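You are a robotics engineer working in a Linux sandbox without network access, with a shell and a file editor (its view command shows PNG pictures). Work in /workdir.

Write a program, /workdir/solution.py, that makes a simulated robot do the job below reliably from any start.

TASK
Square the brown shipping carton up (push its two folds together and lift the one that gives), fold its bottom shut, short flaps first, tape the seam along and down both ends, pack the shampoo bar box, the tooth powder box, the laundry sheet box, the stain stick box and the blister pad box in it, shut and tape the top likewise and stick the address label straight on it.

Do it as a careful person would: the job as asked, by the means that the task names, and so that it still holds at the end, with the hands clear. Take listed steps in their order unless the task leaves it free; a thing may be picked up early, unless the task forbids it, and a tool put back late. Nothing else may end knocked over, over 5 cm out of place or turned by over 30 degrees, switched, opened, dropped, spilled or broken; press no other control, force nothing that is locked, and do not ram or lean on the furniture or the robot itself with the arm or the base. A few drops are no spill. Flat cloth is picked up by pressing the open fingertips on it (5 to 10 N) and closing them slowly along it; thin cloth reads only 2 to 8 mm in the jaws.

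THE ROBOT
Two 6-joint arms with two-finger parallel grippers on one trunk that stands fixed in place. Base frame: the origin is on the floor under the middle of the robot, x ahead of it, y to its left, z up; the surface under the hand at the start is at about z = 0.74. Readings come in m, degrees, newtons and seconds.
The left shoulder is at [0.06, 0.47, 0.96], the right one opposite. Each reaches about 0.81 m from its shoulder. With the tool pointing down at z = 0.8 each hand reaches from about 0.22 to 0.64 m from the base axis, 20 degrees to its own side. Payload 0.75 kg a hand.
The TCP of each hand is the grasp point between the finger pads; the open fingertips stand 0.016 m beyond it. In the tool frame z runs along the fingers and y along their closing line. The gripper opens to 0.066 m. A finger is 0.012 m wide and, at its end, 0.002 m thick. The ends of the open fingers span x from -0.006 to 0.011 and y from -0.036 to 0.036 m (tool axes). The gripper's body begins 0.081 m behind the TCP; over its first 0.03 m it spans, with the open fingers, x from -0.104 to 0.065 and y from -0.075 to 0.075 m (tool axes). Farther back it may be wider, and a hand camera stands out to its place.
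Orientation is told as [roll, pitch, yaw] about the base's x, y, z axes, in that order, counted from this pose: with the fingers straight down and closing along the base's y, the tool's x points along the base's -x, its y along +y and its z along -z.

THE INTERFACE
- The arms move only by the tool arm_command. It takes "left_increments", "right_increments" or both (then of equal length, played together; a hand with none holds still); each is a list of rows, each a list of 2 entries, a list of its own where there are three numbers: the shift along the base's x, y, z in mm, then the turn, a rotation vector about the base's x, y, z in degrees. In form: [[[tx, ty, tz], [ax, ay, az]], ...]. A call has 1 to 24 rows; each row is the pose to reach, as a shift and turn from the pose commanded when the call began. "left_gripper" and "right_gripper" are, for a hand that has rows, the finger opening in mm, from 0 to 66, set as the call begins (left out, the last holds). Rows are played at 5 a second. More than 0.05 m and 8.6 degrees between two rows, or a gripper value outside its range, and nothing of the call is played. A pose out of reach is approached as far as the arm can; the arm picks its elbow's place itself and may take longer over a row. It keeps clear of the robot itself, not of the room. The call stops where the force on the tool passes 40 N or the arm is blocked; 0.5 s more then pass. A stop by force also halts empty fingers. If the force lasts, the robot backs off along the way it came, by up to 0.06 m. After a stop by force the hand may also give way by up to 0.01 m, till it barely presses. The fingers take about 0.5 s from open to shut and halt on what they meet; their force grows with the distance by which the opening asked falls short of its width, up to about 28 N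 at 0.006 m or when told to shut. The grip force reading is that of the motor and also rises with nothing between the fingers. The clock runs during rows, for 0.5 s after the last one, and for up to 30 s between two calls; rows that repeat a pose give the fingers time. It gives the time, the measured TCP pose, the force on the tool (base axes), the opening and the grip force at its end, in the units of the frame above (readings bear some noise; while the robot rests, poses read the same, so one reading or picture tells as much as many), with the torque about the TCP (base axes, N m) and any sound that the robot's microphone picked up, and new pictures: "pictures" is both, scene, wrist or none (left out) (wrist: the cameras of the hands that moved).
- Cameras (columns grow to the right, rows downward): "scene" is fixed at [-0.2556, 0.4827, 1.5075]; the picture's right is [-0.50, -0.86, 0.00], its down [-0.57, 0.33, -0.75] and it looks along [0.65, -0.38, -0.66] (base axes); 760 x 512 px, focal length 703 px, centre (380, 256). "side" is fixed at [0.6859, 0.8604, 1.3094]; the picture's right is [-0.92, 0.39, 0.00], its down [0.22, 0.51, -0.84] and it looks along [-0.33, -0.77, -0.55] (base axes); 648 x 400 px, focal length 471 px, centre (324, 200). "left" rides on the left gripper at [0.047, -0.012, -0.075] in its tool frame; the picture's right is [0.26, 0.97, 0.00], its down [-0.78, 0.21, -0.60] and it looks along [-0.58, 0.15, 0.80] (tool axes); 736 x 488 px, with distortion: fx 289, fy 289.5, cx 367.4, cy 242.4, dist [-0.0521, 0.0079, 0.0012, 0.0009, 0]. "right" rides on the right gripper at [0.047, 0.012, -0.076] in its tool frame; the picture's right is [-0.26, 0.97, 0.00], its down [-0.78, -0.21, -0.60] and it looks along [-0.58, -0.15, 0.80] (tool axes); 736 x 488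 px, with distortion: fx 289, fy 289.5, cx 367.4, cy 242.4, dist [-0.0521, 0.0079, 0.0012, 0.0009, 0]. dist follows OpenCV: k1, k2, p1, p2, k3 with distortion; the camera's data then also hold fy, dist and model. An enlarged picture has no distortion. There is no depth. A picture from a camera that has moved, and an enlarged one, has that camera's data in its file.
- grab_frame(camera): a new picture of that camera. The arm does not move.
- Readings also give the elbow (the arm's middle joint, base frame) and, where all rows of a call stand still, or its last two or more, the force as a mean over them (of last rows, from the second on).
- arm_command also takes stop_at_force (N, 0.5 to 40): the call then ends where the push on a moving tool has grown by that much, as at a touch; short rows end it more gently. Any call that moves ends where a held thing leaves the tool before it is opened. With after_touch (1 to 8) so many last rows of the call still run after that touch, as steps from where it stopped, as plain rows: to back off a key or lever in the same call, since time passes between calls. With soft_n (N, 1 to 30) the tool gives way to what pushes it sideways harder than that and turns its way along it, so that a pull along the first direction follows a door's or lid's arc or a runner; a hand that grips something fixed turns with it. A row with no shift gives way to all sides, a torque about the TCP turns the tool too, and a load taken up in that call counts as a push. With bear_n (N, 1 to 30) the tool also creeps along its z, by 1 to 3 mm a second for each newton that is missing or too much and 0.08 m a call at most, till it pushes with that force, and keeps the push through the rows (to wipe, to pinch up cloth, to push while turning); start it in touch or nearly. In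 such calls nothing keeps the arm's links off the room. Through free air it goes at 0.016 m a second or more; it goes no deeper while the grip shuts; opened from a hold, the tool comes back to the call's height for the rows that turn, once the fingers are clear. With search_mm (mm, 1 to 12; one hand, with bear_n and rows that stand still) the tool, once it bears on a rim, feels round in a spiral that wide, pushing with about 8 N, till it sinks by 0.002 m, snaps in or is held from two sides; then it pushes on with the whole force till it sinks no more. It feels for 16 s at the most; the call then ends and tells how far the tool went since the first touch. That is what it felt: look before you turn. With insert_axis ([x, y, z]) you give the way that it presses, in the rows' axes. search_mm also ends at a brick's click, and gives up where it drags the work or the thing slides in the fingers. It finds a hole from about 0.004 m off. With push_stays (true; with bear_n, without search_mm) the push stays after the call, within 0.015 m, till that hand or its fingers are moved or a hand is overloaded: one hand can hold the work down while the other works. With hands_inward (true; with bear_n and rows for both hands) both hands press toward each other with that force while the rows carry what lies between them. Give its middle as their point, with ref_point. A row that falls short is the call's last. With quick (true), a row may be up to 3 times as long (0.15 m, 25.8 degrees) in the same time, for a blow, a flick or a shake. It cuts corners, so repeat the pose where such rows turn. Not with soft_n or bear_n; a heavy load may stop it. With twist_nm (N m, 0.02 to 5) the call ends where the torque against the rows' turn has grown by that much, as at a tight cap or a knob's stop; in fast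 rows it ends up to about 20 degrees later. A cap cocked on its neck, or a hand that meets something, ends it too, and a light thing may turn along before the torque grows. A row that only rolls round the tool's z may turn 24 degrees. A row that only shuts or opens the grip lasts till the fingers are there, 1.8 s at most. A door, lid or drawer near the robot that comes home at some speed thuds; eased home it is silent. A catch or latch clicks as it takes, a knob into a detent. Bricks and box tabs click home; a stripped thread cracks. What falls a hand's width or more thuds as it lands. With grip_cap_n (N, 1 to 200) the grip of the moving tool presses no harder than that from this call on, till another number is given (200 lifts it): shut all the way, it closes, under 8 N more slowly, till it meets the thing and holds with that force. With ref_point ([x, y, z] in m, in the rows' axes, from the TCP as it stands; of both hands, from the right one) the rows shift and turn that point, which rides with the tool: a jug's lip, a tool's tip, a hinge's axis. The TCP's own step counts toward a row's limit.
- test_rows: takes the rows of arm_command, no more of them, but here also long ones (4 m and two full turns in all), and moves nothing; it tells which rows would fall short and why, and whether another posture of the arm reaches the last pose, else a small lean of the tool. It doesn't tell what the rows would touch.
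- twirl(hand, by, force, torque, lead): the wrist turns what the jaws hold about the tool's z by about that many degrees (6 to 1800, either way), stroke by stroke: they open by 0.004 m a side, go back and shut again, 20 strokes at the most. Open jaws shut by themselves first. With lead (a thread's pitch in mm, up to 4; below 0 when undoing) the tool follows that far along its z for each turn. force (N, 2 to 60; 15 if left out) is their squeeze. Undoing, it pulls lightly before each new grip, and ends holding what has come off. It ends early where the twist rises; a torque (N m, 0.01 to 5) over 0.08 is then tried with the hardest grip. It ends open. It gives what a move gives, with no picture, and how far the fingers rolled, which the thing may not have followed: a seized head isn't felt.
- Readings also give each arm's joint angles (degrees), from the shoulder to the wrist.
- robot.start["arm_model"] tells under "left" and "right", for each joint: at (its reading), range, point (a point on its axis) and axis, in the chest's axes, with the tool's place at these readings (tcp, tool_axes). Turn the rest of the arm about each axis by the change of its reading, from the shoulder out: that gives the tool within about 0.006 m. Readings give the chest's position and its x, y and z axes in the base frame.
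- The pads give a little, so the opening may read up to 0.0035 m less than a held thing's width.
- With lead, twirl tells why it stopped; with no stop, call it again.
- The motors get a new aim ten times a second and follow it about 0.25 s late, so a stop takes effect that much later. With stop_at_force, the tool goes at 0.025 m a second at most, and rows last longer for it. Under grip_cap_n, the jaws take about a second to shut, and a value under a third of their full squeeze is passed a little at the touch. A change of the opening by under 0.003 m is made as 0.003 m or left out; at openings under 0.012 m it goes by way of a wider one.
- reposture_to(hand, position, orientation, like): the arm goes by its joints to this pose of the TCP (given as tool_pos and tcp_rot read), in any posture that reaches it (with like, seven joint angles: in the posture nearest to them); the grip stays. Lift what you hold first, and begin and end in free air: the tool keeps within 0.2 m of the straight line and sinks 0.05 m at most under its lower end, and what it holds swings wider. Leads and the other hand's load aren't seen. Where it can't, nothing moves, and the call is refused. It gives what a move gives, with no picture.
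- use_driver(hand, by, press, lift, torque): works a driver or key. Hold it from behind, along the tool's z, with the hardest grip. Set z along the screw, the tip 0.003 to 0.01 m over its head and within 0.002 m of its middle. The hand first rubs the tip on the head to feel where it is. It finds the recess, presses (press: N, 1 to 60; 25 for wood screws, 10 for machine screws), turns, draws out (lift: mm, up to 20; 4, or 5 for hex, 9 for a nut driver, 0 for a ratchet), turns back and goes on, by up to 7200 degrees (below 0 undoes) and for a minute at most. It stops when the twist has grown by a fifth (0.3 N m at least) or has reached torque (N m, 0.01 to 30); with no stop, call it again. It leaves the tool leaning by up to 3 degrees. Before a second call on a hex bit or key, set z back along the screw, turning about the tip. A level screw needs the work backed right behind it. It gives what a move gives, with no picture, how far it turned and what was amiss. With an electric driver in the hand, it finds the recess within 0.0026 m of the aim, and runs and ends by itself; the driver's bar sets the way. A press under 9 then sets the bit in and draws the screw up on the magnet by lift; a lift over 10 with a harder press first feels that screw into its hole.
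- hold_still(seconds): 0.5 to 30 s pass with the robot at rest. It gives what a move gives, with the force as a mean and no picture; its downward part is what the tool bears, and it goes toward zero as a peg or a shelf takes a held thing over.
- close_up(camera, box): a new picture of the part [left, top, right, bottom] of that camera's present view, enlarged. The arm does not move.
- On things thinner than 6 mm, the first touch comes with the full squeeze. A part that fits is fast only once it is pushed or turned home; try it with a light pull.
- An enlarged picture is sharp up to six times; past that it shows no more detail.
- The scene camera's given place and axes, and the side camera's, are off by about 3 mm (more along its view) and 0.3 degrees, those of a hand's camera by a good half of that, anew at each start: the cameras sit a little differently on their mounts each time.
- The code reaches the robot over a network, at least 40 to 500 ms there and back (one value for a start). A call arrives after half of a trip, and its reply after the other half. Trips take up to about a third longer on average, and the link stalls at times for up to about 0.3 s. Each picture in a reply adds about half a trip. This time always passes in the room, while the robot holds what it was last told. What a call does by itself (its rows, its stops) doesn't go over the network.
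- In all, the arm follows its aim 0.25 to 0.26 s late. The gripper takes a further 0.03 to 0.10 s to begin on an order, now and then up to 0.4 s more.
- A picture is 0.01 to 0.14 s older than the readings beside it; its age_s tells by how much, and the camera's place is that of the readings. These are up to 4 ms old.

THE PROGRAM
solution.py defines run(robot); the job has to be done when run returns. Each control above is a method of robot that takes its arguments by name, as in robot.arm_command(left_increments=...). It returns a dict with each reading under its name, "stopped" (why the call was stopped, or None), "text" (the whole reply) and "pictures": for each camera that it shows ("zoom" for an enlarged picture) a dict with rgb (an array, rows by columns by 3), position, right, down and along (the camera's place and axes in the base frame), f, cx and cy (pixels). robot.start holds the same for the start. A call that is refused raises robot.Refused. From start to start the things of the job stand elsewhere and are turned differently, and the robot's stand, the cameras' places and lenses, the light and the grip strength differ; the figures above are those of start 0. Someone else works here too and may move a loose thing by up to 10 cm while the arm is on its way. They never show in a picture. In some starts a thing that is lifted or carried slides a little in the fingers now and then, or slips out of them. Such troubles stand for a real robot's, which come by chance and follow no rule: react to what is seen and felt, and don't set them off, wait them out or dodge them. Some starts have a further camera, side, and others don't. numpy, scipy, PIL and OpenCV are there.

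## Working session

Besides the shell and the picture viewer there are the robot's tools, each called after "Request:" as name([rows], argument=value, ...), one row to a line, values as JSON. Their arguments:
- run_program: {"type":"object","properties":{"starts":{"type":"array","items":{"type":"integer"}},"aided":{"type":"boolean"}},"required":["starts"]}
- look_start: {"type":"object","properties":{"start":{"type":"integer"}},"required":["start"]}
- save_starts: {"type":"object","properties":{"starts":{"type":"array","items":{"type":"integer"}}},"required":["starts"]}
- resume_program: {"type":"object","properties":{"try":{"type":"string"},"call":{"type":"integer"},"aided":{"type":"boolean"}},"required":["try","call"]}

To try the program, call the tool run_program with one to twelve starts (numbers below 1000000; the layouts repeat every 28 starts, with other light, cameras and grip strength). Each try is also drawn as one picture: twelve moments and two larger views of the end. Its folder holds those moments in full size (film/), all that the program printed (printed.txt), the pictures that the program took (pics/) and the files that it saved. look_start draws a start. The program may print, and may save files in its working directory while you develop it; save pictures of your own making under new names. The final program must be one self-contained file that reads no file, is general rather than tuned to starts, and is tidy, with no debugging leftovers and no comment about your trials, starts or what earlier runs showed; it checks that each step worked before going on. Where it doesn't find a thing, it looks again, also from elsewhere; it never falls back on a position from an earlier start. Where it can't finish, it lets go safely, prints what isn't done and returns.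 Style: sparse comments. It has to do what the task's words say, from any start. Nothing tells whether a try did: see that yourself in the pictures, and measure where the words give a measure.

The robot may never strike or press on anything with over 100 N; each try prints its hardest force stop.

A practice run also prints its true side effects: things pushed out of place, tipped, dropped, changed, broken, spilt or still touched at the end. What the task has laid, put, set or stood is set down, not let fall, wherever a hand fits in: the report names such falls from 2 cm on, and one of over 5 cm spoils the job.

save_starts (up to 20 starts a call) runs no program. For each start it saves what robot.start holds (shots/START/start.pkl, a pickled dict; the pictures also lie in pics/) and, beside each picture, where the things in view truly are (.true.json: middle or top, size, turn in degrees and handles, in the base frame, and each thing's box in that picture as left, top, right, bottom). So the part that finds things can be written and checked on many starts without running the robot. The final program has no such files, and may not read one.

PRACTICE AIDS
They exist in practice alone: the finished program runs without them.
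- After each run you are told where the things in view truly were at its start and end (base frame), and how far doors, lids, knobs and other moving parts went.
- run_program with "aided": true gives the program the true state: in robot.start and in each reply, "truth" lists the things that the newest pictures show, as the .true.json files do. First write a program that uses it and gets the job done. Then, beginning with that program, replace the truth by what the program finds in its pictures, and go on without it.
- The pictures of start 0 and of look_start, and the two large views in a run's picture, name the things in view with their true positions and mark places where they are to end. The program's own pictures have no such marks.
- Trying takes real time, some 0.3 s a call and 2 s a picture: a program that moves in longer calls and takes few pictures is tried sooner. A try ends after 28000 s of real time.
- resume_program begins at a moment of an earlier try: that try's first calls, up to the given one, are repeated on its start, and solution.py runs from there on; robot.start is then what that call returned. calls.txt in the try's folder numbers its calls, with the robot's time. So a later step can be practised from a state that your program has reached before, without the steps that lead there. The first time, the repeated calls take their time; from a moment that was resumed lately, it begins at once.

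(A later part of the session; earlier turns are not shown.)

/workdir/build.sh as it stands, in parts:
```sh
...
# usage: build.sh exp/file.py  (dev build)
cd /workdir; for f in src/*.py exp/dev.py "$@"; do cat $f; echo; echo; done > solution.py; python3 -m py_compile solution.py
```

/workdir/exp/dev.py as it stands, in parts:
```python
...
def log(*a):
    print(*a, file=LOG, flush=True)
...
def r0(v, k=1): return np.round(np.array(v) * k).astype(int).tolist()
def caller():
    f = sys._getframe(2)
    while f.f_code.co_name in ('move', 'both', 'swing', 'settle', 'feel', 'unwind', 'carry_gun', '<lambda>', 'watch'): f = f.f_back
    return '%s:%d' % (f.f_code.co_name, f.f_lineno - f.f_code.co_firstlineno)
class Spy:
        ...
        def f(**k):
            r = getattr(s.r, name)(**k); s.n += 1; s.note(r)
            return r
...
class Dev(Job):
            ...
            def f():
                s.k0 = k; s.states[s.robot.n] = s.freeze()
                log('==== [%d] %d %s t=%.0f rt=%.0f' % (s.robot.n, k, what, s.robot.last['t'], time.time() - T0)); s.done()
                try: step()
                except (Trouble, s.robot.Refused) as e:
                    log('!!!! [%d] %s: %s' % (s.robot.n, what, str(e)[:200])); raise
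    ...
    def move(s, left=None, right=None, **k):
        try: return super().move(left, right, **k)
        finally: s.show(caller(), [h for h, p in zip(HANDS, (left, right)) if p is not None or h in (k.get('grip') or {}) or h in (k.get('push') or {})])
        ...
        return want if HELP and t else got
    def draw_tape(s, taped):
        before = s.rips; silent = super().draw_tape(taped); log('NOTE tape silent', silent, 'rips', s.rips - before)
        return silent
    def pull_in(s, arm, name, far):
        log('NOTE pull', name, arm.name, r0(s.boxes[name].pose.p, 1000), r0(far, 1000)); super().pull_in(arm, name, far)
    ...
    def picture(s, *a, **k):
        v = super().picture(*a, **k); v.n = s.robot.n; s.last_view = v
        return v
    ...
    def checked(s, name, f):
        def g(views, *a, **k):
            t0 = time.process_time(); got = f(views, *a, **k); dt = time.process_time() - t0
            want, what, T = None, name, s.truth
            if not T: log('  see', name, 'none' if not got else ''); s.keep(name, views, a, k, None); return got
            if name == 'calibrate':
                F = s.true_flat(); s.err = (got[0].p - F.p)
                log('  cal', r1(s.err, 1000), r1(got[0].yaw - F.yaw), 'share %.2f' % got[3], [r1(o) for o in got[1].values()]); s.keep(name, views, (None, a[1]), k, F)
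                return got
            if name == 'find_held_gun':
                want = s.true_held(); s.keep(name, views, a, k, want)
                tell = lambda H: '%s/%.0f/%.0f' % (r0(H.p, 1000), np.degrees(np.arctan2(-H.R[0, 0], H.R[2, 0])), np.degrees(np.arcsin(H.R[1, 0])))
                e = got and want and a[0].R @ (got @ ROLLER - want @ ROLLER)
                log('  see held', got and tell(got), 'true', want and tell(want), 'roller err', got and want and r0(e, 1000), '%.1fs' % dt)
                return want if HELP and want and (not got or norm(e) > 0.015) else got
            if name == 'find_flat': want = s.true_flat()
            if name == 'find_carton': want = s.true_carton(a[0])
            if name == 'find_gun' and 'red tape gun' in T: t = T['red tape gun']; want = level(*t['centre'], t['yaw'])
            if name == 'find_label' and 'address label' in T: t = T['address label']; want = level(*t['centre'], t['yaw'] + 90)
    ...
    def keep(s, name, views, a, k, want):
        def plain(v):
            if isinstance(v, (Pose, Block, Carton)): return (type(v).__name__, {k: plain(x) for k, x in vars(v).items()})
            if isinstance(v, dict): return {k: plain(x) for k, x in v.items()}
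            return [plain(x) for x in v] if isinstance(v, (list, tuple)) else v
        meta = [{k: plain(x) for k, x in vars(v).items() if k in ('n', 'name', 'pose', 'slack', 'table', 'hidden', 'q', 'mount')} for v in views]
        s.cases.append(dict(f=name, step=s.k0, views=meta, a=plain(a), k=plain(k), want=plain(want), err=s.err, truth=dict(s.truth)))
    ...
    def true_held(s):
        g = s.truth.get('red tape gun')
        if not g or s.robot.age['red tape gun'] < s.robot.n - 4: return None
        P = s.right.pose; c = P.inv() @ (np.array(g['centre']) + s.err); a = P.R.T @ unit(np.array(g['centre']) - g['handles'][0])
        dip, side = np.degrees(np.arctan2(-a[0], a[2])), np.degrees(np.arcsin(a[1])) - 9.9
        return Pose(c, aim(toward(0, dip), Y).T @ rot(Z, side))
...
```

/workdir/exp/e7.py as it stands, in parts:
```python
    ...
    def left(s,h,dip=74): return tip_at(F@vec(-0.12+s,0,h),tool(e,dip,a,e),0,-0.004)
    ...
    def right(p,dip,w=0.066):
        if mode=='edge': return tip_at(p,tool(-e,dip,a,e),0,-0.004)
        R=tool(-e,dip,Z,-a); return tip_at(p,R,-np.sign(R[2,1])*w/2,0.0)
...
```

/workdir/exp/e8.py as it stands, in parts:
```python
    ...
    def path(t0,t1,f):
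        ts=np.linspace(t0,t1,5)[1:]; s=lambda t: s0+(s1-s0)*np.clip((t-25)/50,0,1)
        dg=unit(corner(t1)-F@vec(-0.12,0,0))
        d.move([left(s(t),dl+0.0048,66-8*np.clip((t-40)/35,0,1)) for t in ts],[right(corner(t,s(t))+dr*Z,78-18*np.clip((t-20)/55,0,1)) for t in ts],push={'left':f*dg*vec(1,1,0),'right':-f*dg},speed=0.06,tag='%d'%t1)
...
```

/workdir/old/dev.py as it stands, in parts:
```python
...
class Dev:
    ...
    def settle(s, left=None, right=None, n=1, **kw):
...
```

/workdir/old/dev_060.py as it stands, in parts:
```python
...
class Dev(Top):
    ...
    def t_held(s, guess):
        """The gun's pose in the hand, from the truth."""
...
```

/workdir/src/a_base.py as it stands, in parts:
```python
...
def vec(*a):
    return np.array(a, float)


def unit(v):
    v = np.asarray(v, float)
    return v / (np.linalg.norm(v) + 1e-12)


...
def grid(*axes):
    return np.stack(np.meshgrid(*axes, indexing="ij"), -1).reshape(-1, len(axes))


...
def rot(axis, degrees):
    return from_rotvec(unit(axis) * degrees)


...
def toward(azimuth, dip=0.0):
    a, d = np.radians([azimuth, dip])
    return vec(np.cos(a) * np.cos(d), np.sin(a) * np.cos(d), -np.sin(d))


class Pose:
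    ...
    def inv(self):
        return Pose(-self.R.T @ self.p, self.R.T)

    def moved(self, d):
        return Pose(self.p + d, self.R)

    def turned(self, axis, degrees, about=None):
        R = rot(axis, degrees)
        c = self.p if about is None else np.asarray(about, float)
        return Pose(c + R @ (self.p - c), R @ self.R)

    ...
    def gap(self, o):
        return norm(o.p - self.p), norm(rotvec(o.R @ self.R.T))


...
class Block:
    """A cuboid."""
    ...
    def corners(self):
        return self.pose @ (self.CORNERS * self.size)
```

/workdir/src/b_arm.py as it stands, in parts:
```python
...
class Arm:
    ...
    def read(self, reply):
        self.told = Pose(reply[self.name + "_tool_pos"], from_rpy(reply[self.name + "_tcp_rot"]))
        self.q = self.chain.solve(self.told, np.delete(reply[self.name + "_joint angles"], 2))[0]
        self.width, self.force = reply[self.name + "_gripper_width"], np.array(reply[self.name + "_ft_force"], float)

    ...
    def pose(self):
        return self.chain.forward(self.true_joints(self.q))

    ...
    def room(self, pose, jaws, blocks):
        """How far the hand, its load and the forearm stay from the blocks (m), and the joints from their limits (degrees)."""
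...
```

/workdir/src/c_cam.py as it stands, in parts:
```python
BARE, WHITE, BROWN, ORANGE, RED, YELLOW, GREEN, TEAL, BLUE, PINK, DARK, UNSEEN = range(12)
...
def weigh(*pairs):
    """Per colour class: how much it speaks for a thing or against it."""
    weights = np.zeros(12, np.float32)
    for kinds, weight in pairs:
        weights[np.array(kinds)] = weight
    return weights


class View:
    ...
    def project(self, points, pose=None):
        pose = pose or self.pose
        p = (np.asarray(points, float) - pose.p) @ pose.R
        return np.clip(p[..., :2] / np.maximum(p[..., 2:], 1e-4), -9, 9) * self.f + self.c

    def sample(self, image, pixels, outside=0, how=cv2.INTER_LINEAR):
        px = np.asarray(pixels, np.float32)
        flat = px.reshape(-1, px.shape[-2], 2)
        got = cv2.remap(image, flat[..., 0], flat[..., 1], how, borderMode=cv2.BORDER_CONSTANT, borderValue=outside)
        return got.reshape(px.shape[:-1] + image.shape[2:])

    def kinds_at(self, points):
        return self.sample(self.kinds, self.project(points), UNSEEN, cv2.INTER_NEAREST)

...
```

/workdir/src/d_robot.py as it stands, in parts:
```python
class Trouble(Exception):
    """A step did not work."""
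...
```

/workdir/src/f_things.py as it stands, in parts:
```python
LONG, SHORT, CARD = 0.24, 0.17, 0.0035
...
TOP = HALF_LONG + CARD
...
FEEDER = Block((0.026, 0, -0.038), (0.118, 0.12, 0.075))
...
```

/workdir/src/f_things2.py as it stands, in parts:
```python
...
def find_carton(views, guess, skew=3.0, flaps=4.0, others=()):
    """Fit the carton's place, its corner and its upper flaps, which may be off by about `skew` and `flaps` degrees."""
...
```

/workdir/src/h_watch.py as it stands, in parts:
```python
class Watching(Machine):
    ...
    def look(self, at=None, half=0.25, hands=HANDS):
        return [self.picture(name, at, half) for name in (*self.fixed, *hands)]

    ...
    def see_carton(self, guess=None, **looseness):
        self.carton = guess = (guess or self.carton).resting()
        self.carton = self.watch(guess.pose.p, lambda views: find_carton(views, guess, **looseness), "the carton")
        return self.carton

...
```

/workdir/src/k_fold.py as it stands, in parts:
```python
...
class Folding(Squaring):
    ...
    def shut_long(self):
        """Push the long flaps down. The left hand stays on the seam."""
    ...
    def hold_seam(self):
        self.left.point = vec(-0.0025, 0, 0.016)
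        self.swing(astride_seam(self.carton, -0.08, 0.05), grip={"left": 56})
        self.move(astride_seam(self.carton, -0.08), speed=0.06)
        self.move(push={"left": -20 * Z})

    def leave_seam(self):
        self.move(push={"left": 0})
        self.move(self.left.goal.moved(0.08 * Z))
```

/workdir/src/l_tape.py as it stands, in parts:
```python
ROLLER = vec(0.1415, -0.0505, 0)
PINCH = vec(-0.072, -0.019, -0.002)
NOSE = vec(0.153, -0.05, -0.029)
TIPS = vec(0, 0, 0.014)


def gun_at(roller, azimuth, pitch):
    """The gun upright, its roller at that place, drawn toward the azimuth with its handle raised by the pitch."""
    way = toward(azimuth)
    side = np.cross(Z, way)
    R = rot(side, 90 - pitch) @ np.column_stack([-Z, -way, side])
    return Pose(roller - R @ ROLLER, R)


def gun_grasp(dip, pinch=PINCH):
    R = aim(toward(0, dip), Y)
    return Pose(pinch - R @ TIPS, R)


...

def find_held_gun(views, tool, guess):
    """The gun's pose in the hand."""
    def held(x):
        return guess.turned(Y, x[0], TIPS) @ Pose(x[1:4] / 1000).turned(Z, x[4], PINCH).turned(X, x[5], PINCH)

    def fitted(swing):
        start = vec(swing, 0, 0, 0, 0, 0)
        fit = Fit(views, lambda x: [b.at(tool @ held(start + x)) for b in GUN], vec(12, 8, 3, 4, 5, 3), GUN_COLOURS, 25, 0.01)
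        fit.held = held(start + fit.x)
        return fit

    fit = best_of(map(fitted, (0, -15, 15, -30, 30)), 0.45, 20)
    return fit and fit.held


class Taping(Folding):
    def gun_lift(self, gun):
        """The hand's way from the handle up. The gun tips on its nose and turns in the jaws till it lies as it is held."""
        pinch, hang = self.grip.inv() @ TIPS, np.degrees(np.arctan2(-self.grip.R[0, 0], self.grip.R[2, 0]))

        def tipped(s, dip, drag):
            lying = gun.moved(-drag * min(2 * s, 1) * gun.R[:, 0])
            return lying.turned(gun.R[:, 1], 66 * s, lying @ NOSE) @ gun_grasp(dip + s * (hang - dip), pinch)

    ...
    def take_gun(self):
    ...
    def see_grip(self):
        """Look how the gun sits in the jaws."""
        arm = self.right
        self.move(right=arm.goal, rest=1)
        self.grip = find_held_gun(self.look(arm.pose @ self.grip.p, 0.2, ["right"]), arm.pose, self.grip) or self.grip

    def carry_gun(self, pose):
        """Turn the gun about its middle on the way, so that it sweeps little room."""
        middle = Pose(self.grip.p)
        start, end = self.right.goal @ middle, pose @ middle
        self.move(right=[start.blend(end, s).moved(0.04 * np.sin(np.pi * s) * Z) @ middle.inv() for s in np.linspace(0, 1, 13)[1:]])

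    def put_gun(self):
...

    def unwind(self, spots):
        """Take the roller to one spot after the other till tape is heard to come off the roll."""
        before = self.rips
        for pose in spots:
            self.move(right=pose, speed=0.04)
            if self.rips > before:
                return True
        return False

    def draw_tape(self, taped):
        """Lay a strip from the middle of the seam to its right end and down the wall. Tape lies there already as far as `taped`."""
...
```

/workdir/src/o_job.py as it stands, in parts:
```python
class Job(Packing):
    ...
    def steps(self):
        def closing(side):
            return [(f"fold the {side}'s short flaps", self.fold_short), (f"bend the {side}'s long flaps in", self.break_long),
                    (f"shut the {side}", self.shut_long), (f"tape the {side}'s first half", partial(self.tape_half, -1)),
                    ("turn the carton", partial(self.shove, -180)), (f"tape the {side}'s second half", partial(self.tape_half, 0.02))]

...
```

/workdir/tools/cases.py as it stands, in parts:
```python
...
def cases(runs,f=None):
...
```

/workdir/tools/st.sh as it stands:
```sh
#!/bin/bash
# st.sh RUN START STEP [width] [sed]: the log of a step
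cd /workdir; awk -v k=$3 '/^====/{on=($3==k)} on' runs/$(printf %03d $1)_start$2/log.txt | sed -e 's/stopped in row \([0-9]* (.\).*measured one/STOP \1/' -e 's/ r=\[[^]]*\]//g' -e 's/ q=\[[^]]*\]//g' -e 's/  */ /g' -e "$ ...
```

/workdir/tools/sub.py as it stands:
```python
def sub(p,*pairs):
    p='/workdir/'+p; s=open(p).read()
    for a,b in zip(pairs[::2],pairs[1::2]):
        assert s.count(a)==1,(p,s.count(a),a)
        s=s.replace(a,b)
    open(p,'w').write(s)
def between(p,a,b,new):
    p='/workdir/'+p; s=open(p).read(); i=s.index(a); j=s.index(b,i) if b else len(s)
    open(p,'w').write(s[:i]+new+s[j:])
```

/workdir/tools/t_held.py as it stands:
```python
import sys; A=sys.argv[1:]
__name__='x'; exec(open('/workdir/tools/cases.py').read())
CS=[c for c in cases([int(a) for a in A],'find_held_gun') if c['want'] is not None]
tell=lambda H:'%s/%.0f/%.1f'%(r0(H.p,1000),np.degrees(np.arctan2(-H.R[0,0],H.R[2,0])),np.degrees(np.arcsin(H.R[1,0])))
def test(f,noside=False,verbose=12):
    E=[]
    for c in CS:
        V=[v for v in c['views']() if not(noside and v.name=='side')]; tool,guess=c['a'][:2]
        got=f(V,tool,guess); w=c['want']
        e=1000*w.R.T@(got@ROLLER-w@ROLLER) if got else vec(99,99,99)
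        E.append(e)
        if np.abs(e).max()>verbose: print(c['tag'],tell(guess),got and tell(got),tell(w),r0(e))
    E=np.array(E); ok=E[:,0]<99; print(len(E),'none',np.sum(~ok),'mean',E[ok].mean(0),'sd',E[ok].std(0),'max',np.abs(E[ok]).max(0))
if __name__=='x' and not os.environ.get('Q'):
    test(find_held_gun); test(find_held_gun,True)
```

```bash
cd /workdir; cat > /tmp/v.py <<'E'
import sys
__name__='x'; exec(open('/workdir/tools/cases.py').read())
def contrast(views,C):
    out=[]
    cells=[Pose((u,0,TOP)) for u in np.arange(-0.01,0.115,0.02)]+[Pose((LONG/2+CARD,0,TOP-h),rot(Y,90)) for h in(0.015,0.035,0.055)]
    for cell in cells:
        P_=C.pose@cell; row=[]
        pts=P_@grid((-0.038,-0.01,0,0.01,0.038),np.linspace(-0.004,0.004,5),[0])[:,[1,0,2]].reshape(5,5,3)
        for v in views:
            cos=unit(v.pose.p-P_.p)@P_.R[:,2]; k=v.kinds_at(pts); f=np.median(v.sample(v.logs,v.project(pts)),1); t=f[:,0]-f[:,2]
            ok=(k!=UNSEEN).all() and t.min()>0.25 and cos>0.25
            row.append(np.median(t[1:4])-t[[0,4]].mean() if ok else np.nan)
        out.append(row)
    return np.array(out)
last={}
for c in cases([65],'find_carton'):
    if c['step'] in (8,10,21,23): last[c['tag'].split('#')[0],c['step']]=c
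for (tag,step),c in last.items():
    V=c['views'](); C=find_carton(V,*c['a'],**c['k']) or c['want']; M=contrast(V,C)
    s=lambda a:' '.join('%3.0f'%(100*x) if x==x else '  .' for x in a)
    print(tag[4:],'%2d'%step,'R',s(M[:,3]),'| L',s(M[[0,3,6],2]),'| sc',s(M[[0,3,6,7,8,9],0]),'| sd',s(M[[0,3,6],1]))
E
python /tmp/v.py
```

```text
31  8 R  45  63  67  70  73  78  82 129 111  97 | L  90  77  82 | sc   .   .   .   .   .   . | sd   .   .   .
31 10 R  56  61  66  70  74  77  81   2  -0  -0 | L  85  76  65 | sc   .   .   .   .   .   . | sd   .   .   .
31 21 R  -3  60  73  76  78  83  90  -1   2  -0 | L   3  77  46 | sc  12   .   .   .   .   . | sd   .   .   .
31 23 R  62  67  71  76  81  86  92   1  -0  85 | L  85  71  32 | sc   .   .   .   .   .   . | sd  17  13   .
36  8 R  -2  61  66  69  74  83  90 154 149 133 | L  18  65   . | sc  -2  89  90   .   .   . | sd   .   .   .
36 10 R  56  59  63  67  71  74  77 153 136 118 | L  80  71   . | sc  88  87  87   .   .   . | sd   .   .   .
36 21 R  61  69  70  73  77  82  85  85  81  93 | L  89  72  12 | sc  92  87  87  52  45   . | sd   .  21 -10
36 23 R  63  67  71  74  80  84  91  95   1 100 | L  81  66 -21 | sc  89  85  85  68   .   . | sd   .   .   .
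39  8 R  49  71  73  76  79  83  87 166   2  -1 | L  95  80   . | sc 105 100 100  52  -2   . | sd   .   .   .
39 10 R  65  69  73  75  80  84  88   1  -0   0 | L  91  81   . | sc  98 100  98   3  -0   . | sd   .   .   .
39 21 R  66  78  79  84  85  89  93  81  84  76 | L  98  83  64 | sc 105  97  99  37  37  32 | sd   .   .   .
39 23 R  70  74  78  82  84  86  90  88  78  87 | L  91  80  62 | sc 103 102  96  50  49  73 | sd   .   .   .
40  8 R  31  63  66  71  75  81  88 153 141 122 | L  94  76  69 | sc  86  84  83   .   .   . | sd  27 -14   .
40 10 R  58  62  66  71  76  82  85  -3  -3  -2 | L  90  78  60 | sc  85  86  87   .   .   . | sd -12 -15   .
40 21 R  46  66  71  75  80  84  87  82  79  87 | L  93  78  66 | sc  95  94  96   .   .   . | sd  54   . -26
40 23 R  59  64  69  75  78  83  88   1  -1  93 | L  91  78  76 | sc  94  94  96   .   .   . | sd   . -22 -30
42  8 R  54  78  83  90  94 105 111  -3  -2   2 | L  92  73  71 | sc  90  90  87   .   .   . | sd -18 -13   .
42 10 R  69  72  77  81  89  92  96 173 157 142 | L  90  82  77 | sc  89  87  92   .   .   . | sd  18  16   .
42 21 R  54  86  91 100 100 107 116  -1  -1  79 | L  96  77  57 | sc  93  85  92   .   .   . | sd  39  34  -1
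42 23 R  81  90  90  98 101 110 106 103   2   0 | L  92  78  64 | sc  93  90  91   .   .   . | sd  41  35  -0
43  8 R  52  64  69  73  77  79  81 137 138 133 | L  81  65   . | sc   .   .   .   .   .   . | sd  49  43  53
43 10 R  66  67  67  75  77  82  84   0   5  -3 | L  81  66   . | sc   .   .   .   .   .   . | sd  56  45  49
43 21 R  48  78  80  83  87  89  92   3  -2  -4 | L  94  76  57 | sc   .   .  35   .   .   . | sd  54  50  63
43 23 R  71  76  80  84  85  90  97   2   2  79 | L  85  67  36 | sc   .   .  17   .   .   . | sd  51  49  37
46  8 R  49  71  74  77  85  90 100 130 108  99 | L  94  76  82 | sc  92  90 101   .   .   . | sd   .  42  32
46 10 R  60  66  74  76  81  83  92   3   1  -0 | L  92  78  83 | sc  89  91 106   .   .   . | sd  16  42  41
46 21 R  57  78  83  92  94  98 102  99   3  -3 | L  94  76  75 | sc  91  89 100   .   .   . | sd  42 -18 -11
46 23 R  76  79  89  85  94 100 111   2   5  85 | L  93  79  72 | sc  91  93 100   .   .   . | sd  62 -19 -11
48  8 R  65  75  78  84  87  91  94   1   2   2 | L 100  87  81 | sc  89  87  98   .   .   . | sd   .   .   .
48 10 R  72  74  79  82  84  87  91   0   1   0 | L  94  86  74 | sc  85  88  97   .   .   . | sd   .   .   .
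48 21 R  69  86  90  94  96 100 105  -1  -0  -6 | L 105  87  67 | sc  90  87  94   .   .   . | sd   .   .   .
48 23 R  81  83  88  94  98 102 107   1   0   1 | L  96  83  65 | sc  87  84  95   .   .   . | sd   .   .   .
50  8 R  53  60  63  68  71  75  81  -1   1  -1 | L  86  75  71 | sc   .  66   .   .   .   . | sd   .   .   .
50 10 R  52  56  62  68  72  76  82   1  -0  -2 | L  84  73  67 | sc   .   .  84   .   .   . | sd   .   .   .
50 21 R  50  66  71  78  83  89  96   1   2  -1 | L  84  72  61 | sc  91  84  96   .   .   . | sd  14   8   .
50 23 R  60  62  69  73  83  86  92   2   2  -2 | L  86  73  63 | sc  91  85  98   .   .   . | sd  14   8   .
51  8 R  49  67  69  74  78  80  87   0  -2   1 | L  83  69   . | sc  91  99 104   .   .   . | sd   .   .   .
51 10 R  60  64  69  72  74  81  82   1   3  -1 | L  83  73   . | sc  87 105 106   .   .   . | sd   .   .   .
51 21 R  57  76  75  80  85  90  95  -3  -3  -6 | L  89  71  38 | sc  85 100 110   .   .   . | sd   .   .   .
51 23 R  67  69  75  78  83  86  93   3   2  -2 | L  84  70  41 | sc  82  98 110   .   .   . | sd   .   .   .
```

```bash
cd /workdir; cp -r src old/src_065; python - <<'E'
import sys; sys.path.insert(0,'tools')
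from sub import *
between('src/l_tape.py','def find_held_gun','class Taping','''def find_held_gun(view, tool):
    """The gun's pose in the hand, from where the hand's camera has the handle's rounded butt and the top of the roll."""
    ball = np.array([unit(d) for d in grid(*[(-1, 0, 1)] * 3)])
    handle = (Block((-0.0875, -0.0174, 0), (0.118, 0.011, 0.025)).corners()[:, None] + 0.005 * ball).reshape(-1, 3)
    roll = np.array([vec(0.0356, 0.012, z) + 0.049 * toward(a) for a in range(30, 151, 15) for z in (-0.024, 0.024)])
    red, orange = (cv2.resize(weights[view.colours], None, fx=1 / 3, fy=1 / 3, interpolation=cv2.INTER_AREA) for weights in (
        weigh((range(DARK), -1), ([RED], 1), ([PINK], 0.5), ([DARK], -0.1)), weigh((range(DARK), -1), ([ORANGE], 1), ([BROWN], 0.5), ([RED, PINK], 0))))
    red *= 30 / (np.sum(red > 0) + 100)
    held = lambda x: gun_grasp(x[0]).inv() @ Pose(x[1:4] / 1000).turned(Z, x[4], PINCH)

    def score(x):
        mask = np.zeros(red.shape, np.uint8)
        for k, points in ((1, roll), (2, handle)):
            cv2.fillConvexPoly(mask, cv2.convexHull(((view.project(tool @ held(x) @ points) - 1) * 16 / 3).astype(np.int32)), k, shift=4)
        return red[mask == 2].sum() + orange[mask == 1].sum() / 50 - 0.5 * np.sum(((x - (14, 0, 0, 0, 0.5)) / (20, 7, 1.5, 5, 1)) ** 2)

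    x = max(grid(range(-21, 40, 3), (-8, 0, 8), [0], (-6, 0, 6), [0.5]), key=score)
    ways = np.vstack([np.diag([1, 2, 1, 1, 0.7]), (1, 0, 0, 1.4, 0), (1, 0, 0, -1.4, 0)])
    for step in np.repeat((2, 1, 0.5), 5):
        x = max([x, *(x + step * ways), *(x - step * ways)], key=score)
    return held(x) if score(x) > 8 else None


def find_bare(view, carton):
    """Which of the six stretches of the seam's right half, and of the three down the wall, are no deeper in colour than the card beside them."""
    def bare(cell):
        spots = carton.pose @ cell @ grid(np.linspace(-0.004, 0.004, 5), (-0.038, -0.01, 0, 0.01, 0.038), [0]).reshape(5, 5, 3)
        red, _, blue = np.median(view.sample(view.logs, view.project(spots)), 0).T
        depth = red - blue
        return np.median(depth[1:4]) - depth[[0, 4]].max() < 0.18

    return np.array([bare(Pose((u, 0, TOP))) for u in SEAM] + [bare(Pose((LONG / 2 + CARD, 0, TOP + h), rot(Y, 90))) for h in WALL])


''')
sub('src/l_tape.py','TIPS = vec(0, 0, 0.014)\n','TIPS = vec(0, 0, 0.014)\nSEAM, WALL = np.arange(0.01, 0.12, 0.02), (-0.014, -0.035, -0.056)\n',
'''        self.grip = find_held_gun(self.look(arm.pose @ self.grip.p, 0.2, ["right"]), arm.pose, self.grip) or self.grip
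''','''        if arm.width < 0.012:
            raise Trouble("the tape gun slipped out")
        self.grip = find_held_gun(self.picture("right"), arm.pose) or self.grip
''')
between('src/l_tape.py','    def unwind(',None,'''    def unwind(self, spots, heard=None):
        """Take the roller to one spot after the other till tape is heard to come off the roll."""
        heard = self.rips if heard is None else heard
        for pose in spots:
            self.move(right=pose, speed=0.04)
            if self.rips > heard:
                break

    def roller_at(self, along, across, up, pitch=30, nod=0):
        """The hand that has the roller at this place over the seam, once the gun has given way in the jaws by `nod`."""
        return gun_at(self.carton.pose @ vec(along, across, TOP + up), self.carton.yaw, pitch) @ (self.grip @ Pose((0, 0, 0)).turned(Z, nod, PINCH)).inv()

    def tape_seam(self, bare):
        at = lambda along, across=0.0, up=0.011: self.roller_at(along, across, up, nod=4)
        self.move(right=[at(0.02, 0, 0.08), at(-0.01, 0, 0.04)])
        self.settle(self.right, within=0.002)
        self.move(right=at(-0.01), speed=0.04, push={"right": -5 * Z})
        for u, wanted in zip(SEAM, bare):
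            self.unwind([at(u), at(u + 0.003, 0, 0.007), at(u - 0.005, 0.012, 0.007), at(u, -0.012, 0.005)][:4 if wanted else 1])
        self.move(right=at(0.112, 0, 0.04), push={"right": 0}, speed=0.06)

    def tape_wall(self, rise):
        arm, way, feeder = self.right, self.carton.pose.R[:, 0], [FEEDER.at(self.label)]
        pitch = next((pitch for pitch in range(14, 24, 2) if arm.room(self.roller_at(0.14, 0, -0.068, pitch), 0.02, feeder)[0] > 0.008), 24)
        at = lambda out, across, up: self.roller_at(LONG / 2 + out, across, up + rise, pitch)
        self.move(right=[self.roller_at(0.16, 0, 0.03), at(0.04, 0, WALL[0]), at(0.026, 0, WALL[0])], speed=0.07)
        self.settle(arm, within=0.002)
        heard = self.rips
        self.move(right=at(0.016, 0, WALL[0]), push={"right": -6.5 * way}, speed=0.04)
        for h in WALL:
            self.unwind([at(0.016, 0, h), at(0.013, 0, h - 0.006), at(0.011, 0.008, h + 0.003), at(0.011, -0.008, h - 0.003)], heard)
            heard = self.rips
        self.move(right=at(0.016, 0, WALL[-1] - 0.007), speed=0.04)
        self.move(right=arm.goal.moved(0.02 * way), push={"right": 0}, speed=0.04)
        self.move(right=self.roller_at(0.19, 0, 0.05), speed=0.08)

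    def see_tape(self):
        self.see_carton(flaps=(8, 2, 8, 2))
        return find_bare(self.picture("right"), self.carton) | (self.carton.upper.min() < 75)

    def tape_half(self):
        """Lay a strip from the middle of the seam to its right end and down the wall, or mend the one that is there."""
        if self.carton.upper.min() < 75:
            self.shut_long()
        bare = np.ones(9, bool) if self.left.push.any() else self.see_tape()
        if not bare.any():
            return
        if not self.left.push.any():
            self.hold_seam()
        self.take_gun()
        self.carry_gun(self.roller_at(0.08, 0, 0.09))
        self.see_grip()
        self.right.point = self.grip @ ROLLER
        if bare[:6].any():
            self.tape_seam(bare)
        # A roller that met the wall too high has run onto the top, and one that met it too low has left a gap.
        self.tape_wall(0 if bare[:6].any() else -0.007 if bare[7:].any() else 0.007)
        self.leave_seam()
        self.put_gun()
        if self.see_tape().any():
            raise Trouble("the tape has a gap")
''')
sub('src/o_job.py','partial(self.tape_half, -1)','self.tape_half','partial(self.tape_half, 0.02)','self.tape_half')
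sub('exp/dev.py','''    def draw_tape(s, taped):
        before = s.rips; silent = super().draw_tape(taped); log('NOTE tape silent', silent, 'rips', s.rips - before)
        return silent
''','''    def tape_wall(s, rise):
        before = s.rips; super().tape_wall(rise); log('  wall rips', s.rips - before)
    def see_tape(s):
        got = super().see_tape(); log('NOTE' if got.any() and sys._getframe(1).f_lineno - sys._getframe(1).f_code.co_firstlineno > 10 else ' ', 'tape', ''.join('#.'[int(b)] for b in got))
        return got
''',"want = s.true_held(); s.keep(name, views, a, k, want)","want = s.true_held(); s.keep(name, [views], a, k, want)",
"if not T: log('  see', name, 'none' if not got else ''); s.keep(name, views, a, k, None); return got","if not T: log('  see', name, 'NONE' if not got else brief(got)); s.keep(name, views if isinstance(views, list) else [views], a[:2], k, None) if name != 'calibrate' else None; return got",
"def caller():","""def brief(o):
    if isinstance(o, tuple): return 'share %.2f' % o[3]
    p = getattr(o, 'pose', o)
    return '%s/%.0f' % (r0(p.p, 1000), p.yaw) + (' corner %.0f flaps %s' % (o.corner, r0(o.upper)) if isinstance(o, Carton) else '')
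def caller():""")
E
cat > /tmp/v.py <<'E'
import os,sys; os.environ['Q']='1'; sys.argv=['','65']
exec(open('/workdir/tools/t_held.py').read())
t=time.time(); ALL=CS
for k in(0,1):
    CS=[c for i,c in enumerate(ALL) if (i==0 or ALL[i-1]['tag'].split()[1]!=c['tag'].split()[1])!=k]
    test(lambda V,tool,g:find_held_gun(V[-1],tool))
print(time.time()-t)
last={}
for c in cases([65],'find_carton'):
    if c['step'] in (8,10,21,23): last[c['tag'].split('#')[0],c['step']]=c
print(' '.join(''.join('#.'[int(b)] for b in find_bare(c['views']()[-1],find_carton(c['views'](),*c['a'],**c['k']))) for c in last.values()))
E
python /tmp/v.py
```

```text
40 none 0 mean [-0.55 -3.32  1.14] sd [1.09 1.64 2.82] max [ 2.7   6.75 11.22]
065/40#54 s8 [-26, 20, 78]/21/0.2 [-35, 19, 72]/25/-0.9 [-31, 13, 78]/21/-2.3 [-4, 9, 17]
065/40#60 s10 [-25, 21, 77]/21/0.1 [-30, 19, 74]/23/-0.9 [-31, 12, 78]/21/-3.7 [-2, 13, 6]
065/40#101 s23 [-30, 21, 78]/22/0.7 [-38, 19, 90]/24/-1.2 [-37, 12, 72]/24/-3.8 [18, 14, -6]
065/43#33 s8 [-18, 20, 90]/24/0.5 [-25, 18, 88]/22/-0.5 [-12, 16, 92]/19/-0.6 [0, 3, 21]
40 none 0 mean [0.43 2.95 2.68] sd [3.5  3.43 4.91] max [17.65 14.47 20.77]
15.61050295829773
######### ######... ######... ######..# ######### ######### ######### #######.# #######.. ######... ######### ######### ######### ######... ######### ######..# ######... ######### ######..# #######.. ######### ######... ######... ######..# ######### ######... #######.. ######..# ######... ######... ######... ######... ######... ######... ######... ######... ######... ######... ######... ######...
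```

```bash
cd /workdir; tools/st.sh 65 44 2 210 | head -40; tools/st.sh 65 45 2 210 | head -30;  tools/st.sh 65 45 3 210 | head -60
```

```text
==== [25] 2 make room t=30 rt=114
[27] pick:6 | l [250 384 875] d=[1.1 -0.3 0.6] F=[5 -2 -1] w=65.9 
 see shampoo bar [248, 385, 757]/166 err [-0.4, -1.2, 0.0]/-0.9 0.0s
[29] pick:10 | l [248 384 810] d=[0.2 -0.1 0.7] F=[1 0 4] w=65.9 
 share still_there 0.00
 share still_there 0.92
[31] pick:13 | l [248 383 803] d=[-0.0 -0.0 -0.0] F=[2 0 4] w=65.9  || left hand out of reach approached as far as the arm can: row 1 (row 1: the arm would meet the robot's body; short by 0.004 m and 0.0 degree
!!!! [31] make room: the arms were stopped: out of reach
==== [31] 2 recover t=47 rt=158
[34] back_off:2 | l [247 383 802] d=[-0.0 -0.0 -0.0] F=[0 0 5] w=65.9 | r [462 -421 1027] d=[-0.0 -0.0 -0.0] F=[-6 0 -2] w=65.9  || left hand out of reach approached as far as the arm can: row 1 (row 1: the arm
[35] open_free_hands:3 | l [247 384 802] d=[-0.0 -0.0 -0.0] F=[0 0 2] w=50.0 | r [463 -422 1026] d=[-0.0 -0.0 -0.0] F=[-3 -1 0] w=50.0  || left hand out of reach approached as far as the arm can: row 1 (row 1: 
[36] back_off:13 | l [243 384 978] d=[-3.9 0.6 -2.0] F=[1 0 -4] w=50.0 | r [462 -423 1094] d=[-0.4 -1.2 -5.8] F=[-8 -2 -6] w=50.0 
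==== [36] 2 make room t=53 rt=174
[40] find_boxes:6 | l [327 331 1039] d=[-3.0 0.9 -1.1] F=[-6 3 -3] w=65.9 
 see shampoo bar [248, 385, 757]/166 err [1.3, 0.4, 0.0]/-0.1 0.1s
 see tooth powder [350, 595, 758]/81 err [1.5, -0.2, 0.0]/-1.1 0.0s
 see laundry sheet [478, 539, 755]/62 err [0.5, -0.1, 0.0]/-0.7 0.0s
 see stain stick [360, 474, 756]/58 err [1.2, -1.2, 0.0]/0.6 0.0s
 see blister pad [592, 236, 753]/137 err [-0.7, 0.6, 0.0]/-0.3 0.0s
 see find_flat [398, 132, 740]/-78 err [0.5, -3.0, 0.0]/0.4 0.3s
[43] pick:6 | l [247 387 873] d=[-2.2 1.5 -1.4] F=[5 -1 -1] w=65.9 
[44] pick:7 | l [248 385 873] d=[-0.7 0.1 -0.8] F=[0 0 -4] w=65.9 
 see shampoo bar [248, 385, 757]/166 err [-0.5, -1.1, 0.0]/-0.7 0.0s
[46] pick:10 | l [246 383 807] d=[-1.8 -0.4 -1.8] F=[2 -1 4] w=65.9 
[47] pick:11 | l [248 385 810] d=[1.1 0.9 1.4] F=[1 -2 -5] w=65.9 
 share still_there 0.00
 share still_there 0.92
[49] pick:13 | l [249 384 802] d=[-0.0 -0.0 -0.0] F=[1 0 4] w=65.9  || left hand out of reach approached as far as the arm can: row 1 (row 1: the arm would meet the robot's body; short by 0.003 m and 0.0 degree
!!!! [49] make room: the arms were stopped: out of reach
==== [49] 2 recover t=77 rt=240
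[52] back_off:2 | l [248 385 801] d=[-0.9 0.4 -1.0] F=[0 -2 4] w=65.9 | r [464 -424 1093] d=[0.7 -0.3 -1.4] F=[-3 -1 0] w=50.0 
[53] open_free_hands:3 | l [248 386 800] d=[-0.9 1.4 -1.4] F=[1 1 3] w=50.0 | r [464 -424 1093] d=[0.8 -0.3 -1.5] F=[-3 -1 0] w=50.0 
[54] back_off:13 | l [247 387 979] d=[-2.4 2.9 -0.9] F=[1 0 -5] w=50.0 | r [465 -424 1096] d=[1.6 -0.4 -3.9] F=[-9 -2 -5] w=50.0 
==== [54] 2 make room t=84 rt=254
[58] find_boxes:6 | l [327 332 1038] d=[-3.0 2.0 -1.5] F=[-5 3 -3] w=65.9 
 see shampoo bar [248, 385, 757]/166 err [1.3, 0.3, 0.0]/0.1 0.1s
 see tooth powder [350, 595, 758]/81 err [1.6, 0.1, 0.0]/-1.4 0.0s
 see laundry sheet [478, 539, 755]/62 err [0.6, -0.5, 0.0]/-0.6 0.0s
 see stain stick [360, 474, 756]/58 err [1.1, -1.1, 0.0]/0.4 0.0s
 see blister pad [592, 236, 753]/137 err [-0.6, 0.5, 0.0]/-0.2 0.0s
==== [24] 2 make room t=28 rt=105
[25] pick:6 | r [513 -20 835] d=[0.9 1.0 -0.6] F=[-4 -4 4] w=65.9 
 see blister pad [564, 71, 753]/58 err [0.1, 0.7, 0.0]/-0.3 0.0s
[27] pick:10 | r [532 23 791] d=[-1.0 0.6 -0.8] F=[-7 -6 5] w=65.9 
 share still_there 0.00
 share still_there 0.94
[29] pick:13 | r [549 46 761] d=[0.1 -1.8 -0.8] F=[-11 -7 6] w=65.9 
[30] pick:14 | r [549 49 762] d=[-0.1 0.5 0.3] F=[-7 -6 4] w=46.8 
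[31] pick:18 | r [549 50 816] d=[-0.1 2.2 -0.8] F=[12 11 -8] w=46.8 
[32] put_down:3 | r [331 116 827] d=[-1.4 1.5 -0.4] F=[4 12 -6] w=46.8 
[33] set_down:1 | r [331 114 784] d=[-1.5 -0.4 0.1] F=[-2 -6 4] w=46.8 
[34] set_down:5 | r [331 114 772] d=[-1.4 -0.3 -0.3] F=[-3 -8 4] w=46.8 
[35] set_down:7 | r [330 114 770] d=[-2.2 -0.6 -2.6] F=[-3 -8 4] w=65.9 
[36] put_down:6 | r [286 75 883] d=[0.4 0.7 -0.9] F=[4 10 -4] w=65.9 
[37] find_boxes:3 | r [351 -351 1028] d=[0.5 -1.5 -1.8] F=[7 3 2] w=65.9 
[40] find_boxes:6 | l [331 331 1040] d=[1.2 0.9 -0.3] F=[8 -4 2] w=65.9 
 see shampoo bar [388, 482, 757]/154 err [0.1, -1.2, 0.0]/0.7 0.1s
 see tooth powder [260, 482, 758]/97 err [1.0, -2.1, 0.0]/1.0 0.0s
 see laundry sheet [318, 313, 755]/11 err [0.5, -1.8, 0.0]/0.0 0.0s
 see stain stick [579, 353, 756]/27 err [1.0, -0.8, 0.0]/0.9 0.4s
 see blister pad [353, 133, 762]/41 err [1.3, -1.7, 2.0]/0.8 0.0s
 see find_flat [293, -17, 740]/-90 err [3.1, -7.5, 0.0]/0.7 0.3s
[42] pick:6 | l [357 133 878] d=[2.3 1.1 -4.1] F=[-6 7 0] w=65.9 
[43] pick:7 | l [354 131 881] d=[0.1 -0.4 -1.1] F=[0 -1 -5] w=65.9 
 see blister pad [353, 133, 762]/41 err [-0.3, -0.6, 2.0]/0.0 0.0s
[45] pick:10 | l [352 131 817] d=[-0.8 -1.3 0.1] F=[2 -1 3] w=65.9 
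 share still_there 0.00
 share still_there 0.95
[47] pick:13 | l [351 131 773] d=[-1.7 -1.1 1.3] F=[0 0 2] w=65.9 
[48] pick:14 | l [351 131 773] d=[-1.5 -1.5 0.9] F=[1 -1 5] w=46.8 
==== [59] 3 square the carton up t=88 rt=276
[60] see_flat:1 | l [235 197 1001] d=[-1.0 0.9 0.9] F=[6 -4 2] w=65.7 | r [236 -244 998] d=[-0.2 0.2 -2.0] F=[6 3 2] w=65.9 
 see find_flat [293, -17, 740]/-90 err [1.1, -4.0, 0.0]/0.8 0.4s
[65] drag:13 | l [329 117 842] d=[-0.3 -0.0 -2.8] F=[-5 5 1] w=0.0 | r [333 -122 842] d=[-0.3 0.1 -2.8] F=[-4 -6 2] w=0.0 
[66] drag:14 | l [329 116 776] d=[0.1 -1.2 -1.4] F=[1 -2 3] w=0.0 | r [332 -121 776] d=[-0.5 1.1 -0.9] F=[1 2 4] w=0.0 
[67] drag:16 | l [329 117 769] d=[-0.6 0.1 3.3] F=[-3 6 17] w=0.0 | r [333 -121 772] d=[0.4 0.9 6.4] F=[-4 -6 23] w=0.0 
[68] drag:19 | l [329 116 770] d=[-0.4 -0.9 1.2] F=[3 -8 1] w=0.0 | r [333 -121 773] d=[0.5 1.4 0.9] F=[3 6 0] w=0.0 
[69] drag:20 | l [409 157 770] d=[0.8 -0.5 1.1] F=[-7 3 7] w=0.0 | r [407 -81 773] d=[-0.4 0.8 0.9] F=[-8 -8 8] w=0.0 
[70] drag:21 | l [408 157 769] d=[0.6 -0.2 0.5] F=[0 0 -3] w=0.0 | r [408 -83 773] d=[0.9 -1.0 1.0] F=[2 2 -3] w=0.0 
[71] drag:22 | l [407 158 827] d=[-0.4 0.7 -1.8] F=[0 0 -6] w=0.0 | r [408 -83 829] d=[0.8 -1.1 -2.2] F=[0 -1 -5] w=0.0 
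[72] see_flat:1 | l [308 241 1002] d=[-1.6 0.8 1.9] F=[7 -4 1] w=65.9 | r [310 -202 1000] d=[-0.2 -1.9 -0.1] F=[6 4 0] w=65.9 
 see find_flat [367, 23, 740]/-91 err [-0.8, -3.3, 0.0]/-0.4 0.4s
[77] square:8 | l [371 250 846] d=[-1.0 -0.1 0.0] F=[0 0 3] w=60.1 | r [364 -186 849] d=[-0.1 -1.3 -1.0] F=[-5 -3 1] w=22.5 
[78] square:9 | l [376 250 768] d=[3.5 0.2 0.5] F=[1 0 4] w=60.1 | r [363 -185 777] d=[-1.0 -1.1 -1.0] F=[1 0 3] w=22.5 
[79] square:10 | l [370 250 767] d=[-2.4 0.0 -1.1] F=[6 -2 -7] w=60.1 
 see find_flat [367, 23, 740]/-91 err [2.7, -2.8, 0.0]/0.8 0.4s
[84] square:14 | l [370 250 758] d=[-2.9 0.1 2.2] F=[-6 6 12] w=58.8 | r [362 -186 763] d=[-2.4 -1.9 -2.8] F=[-2 -2 3] w=22.5 
[85] square:14 | r [362 -186 762] d=[-1.9 -1.5 -1.1] F=[-1 -2 5] w=22.5 
[86] square:14 | r [363 -185 762] d=[-1.1 -0.9 1.6] F=[-4 -4 12] w=22.1 
[87] square:19 | l [369 248 758] d=[-3.8 -0.6 -1.3] F=[0 0 -4] w=60.1 | r [361 -187 764] d=[-3.5 -2.9 -4.0] F=[1 0 -6] w=22.5 
[88] square:20 | r [365 -183 771] d=[1.2 1.6 2.3] F=[0 1 -4] w=22.5 
[89] square:21 | l [373 243 758] d=[1.1 6.4 0.2] F=[-12 9 12] w=58.8 | r [367 -178 771] d=[2.7 0.1 2.3] F=[-6 -4 3] w=22.5 
[90] square:22 | l [373 241 757] d=[0.5 4.3 -0.5] F=[-7 14 9] w=60.1 | r [366 -175 771] d=[1.7 3.5 3.0] F=[-3 -8 2] w=24.1 
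[91] square:24 | l [356 214 759] d=[-16.5 -22.9 0.9] F=[-3 2 1] w=60.1 | r [352 -151 799] d=[-11.9 25.2 7.5] F=[-1 -1 -6] w=22.5 
[92] square:25 | l [362 225 757] d=[-10.1 -13.2 -0.8] F=[2 -2 4] w=60.1 | r [359 -142 855] d=[-5.9 12.4 4.7] F=[-1 -1 -6] w=22.5 
[93] square:28 | l [362 226 758] d=[-9.9 -11.9 -0.6] F=[5 -7 2] w=59.8 | r [365 -174 772] d=[0.7 4.2 1.5] F=[2 0 4] w=22.5 
[94] square:29 | l [363 226 758] d=[-9.4 -12.0 -0.3] F=[0 -8 6] w=59.8 | r [366 -176 771] d=[1.9 2.0 0.8] F=[0 0 2] w=22.3 
[95] square:19 | l [370 248 759] d=[-2.4 -1.9 -0.3] F=[5 -2 -6] w=60.1 | r [367 -182 769] d=[2.5 2.2 1.2] F=[2 3 1] w=22.3 
[96] square:20 | r [365 -183 769] d=[1.3 0.9 1.2] F=[6 6 -6] w=22.3 
[97] square:21 | l [373 244 758] d=[0.5 5.9 0.3] F=[-8 8 9] w=59.2 | r [365 -181 768] d=[0.5 -2.5 0.9] F=[-5 -6 4] w=22.5 
[98] square:22 | l [372 238 758] d=[-0.5 0.3 -0.1] F=[-4 11 11] w=59.8 | r [359 -168 770] d=[-5.6 10.3 2.7] F=[-3 -4 0] w=22.5 
[99] square:24 | l [353 212 759] d=[-19.2 -26.4 1.3] F=[-4 3 2] w=60.1 | r [346 -149 798] d=[-18.1 27.1 5.7] F=[0 0 -6] w=22.5 
[100] square:25 | l [363 224 759] d=[-9.2 -14.2 1.2] F=[4 -3 -5] w=60.1 | r [356 -145 853] d=[-9.2 9.6 3.2] F=[0 -1 -6] w=22.5 
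[101] square:28 | l [366 232 758] d=[-5.9 -5.7 -0.5] F=[6 -3 -7] w=60.1 | r [363 -175 769] d=[-1.5 3.0 -0.9] F=[1 0 3] w=22.3 
[102] square:29 | l [369 236 758] d=[-3.3 -2.0 -0.4] F=[3 -2 -4] w=60.1 | r [364 -178 768] d=[-0.1 0.5 -2.0] F=[3 2 3] w=22.1 
[103] square:19 | l [370 247 759] d=[-2.0 -0.9 -1.1] F=[-1 1 -6] w=60.1 | r [364 -185 769] d=[0.3 -0.3 -0.7] F=[7 5 -4] w=22.3 
[104] square:20 | r [365 -184 770] d=[0.7 -0.1 0.6] F=[3 2 -5] w=22.5 
[105] square:21 | l [372 244 758] d=[0.1 7.6 -0.0] F=[-10 11 13] w=58.8 | r [364 -180 769] d=[0.1 -1.4 -0.6] F=[-6 -5 2] w=22.5 
[106] square:22 | l [362 223 758] d=[-10.3 -13.6 -0.1] F=[-5 3 2] w=60.1 | r [359 -167 771] d=[-5.5 11.4 1.6] F=[-4 -4 0] w=22.5 
[107] square:24 | l [352 210 758] d=[-20.1 -25.9 -0.1] F=[-2 2 -1] w=60.1 | r [347 -149 799] d=[-16.8 27.2 7.3] F=[0 1 -4] w=22.5 
[108] square:25 | l [363 226 758] d=[-9.0 -11.8 -0.6] F=[1 -1 2] w=60.1 | r [356 -143 852] d=[-9.1 11.3 2.0] F=[0 0 -6] w=22.5 
[109] square:36 | l [365 194 759] d=[-5.8 -6.6 0.2] F=[-5 4 4] w=60.1 | r [359 -160 884] d=[-5.9 6.7 0.7] F=[0 1 -6] w=22.5 
[110] square:36 | l [364 94 756] d=[-4.7 -5.3 -0.3] F=[-5 6 5] w=60.1 | r [360 -165 931] d=[-4.9 3.5 -0.9] F=[5 6 -3] w=22.5 
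[111] square:40 | r [360 -166 931] d=[-4.8 1.8 -0.7] F=[1 1 -4] w=22.5 
[112] square:41 | r [362 -166 930] d=[-2.7 2.3 0.7] F=[-1 -1 3] w=22.5 
[113] square:41 | r [362 -166 927] d=[-2.1 2.0 1.0] F=[2 1 3] w=22.5 
[114] square:41 | r [362 -167 923] d=[-2.9 1.6 -0.3] F=[2 1 2] w=22.5 
[115] square:41 | r [362 -166 921] d=[-2.7 1.8 0.9] F=[1 0 4] w=22.5 
[116] square:41 | r [362 -166 918] d=[-2.1 2.5 0.8] F=[1 0 4] w=22.5 
[117] square:43 | r [359 -163 913] d=[-3.0 2.7 0.6] F=[1 0 3] w=22.5 
[118] square:44 | l [366 119 759] d=[-2.7 -0.7 -0.8] F=[7 -5 -6] w=60.1 
[119] square:45 | l [370 236 943] d=[-1.7 0.3 -2.5] F=[0 -2 -5] w=60.1 
[120] square:47 | r [363 -8 865] d=[-3.4 1.8 3.0] F=[-6 -7 2] w=22.5 
[121] square:48 | r [362 -117 929] d=[-1.6 -1.4 0.4] F=[4 5 -3] w=22.5 
[122] square:49 | r [361 -178 1008] d=[-0.8 -2.6 -0.8] F=[1 1 -5] w=22.5 
[123] see_carton:2 | l [302 244 1033] d=[-1.5 0.6 -1.6] F=[7 -1 1] w=65.9 | r [302 -314 1033] d=[-1.3 2.0 -2.3] F=[7 -1 0] w=65.9 
 see find_carton [322, -127, 747]/-90 NONE 0.7s
```

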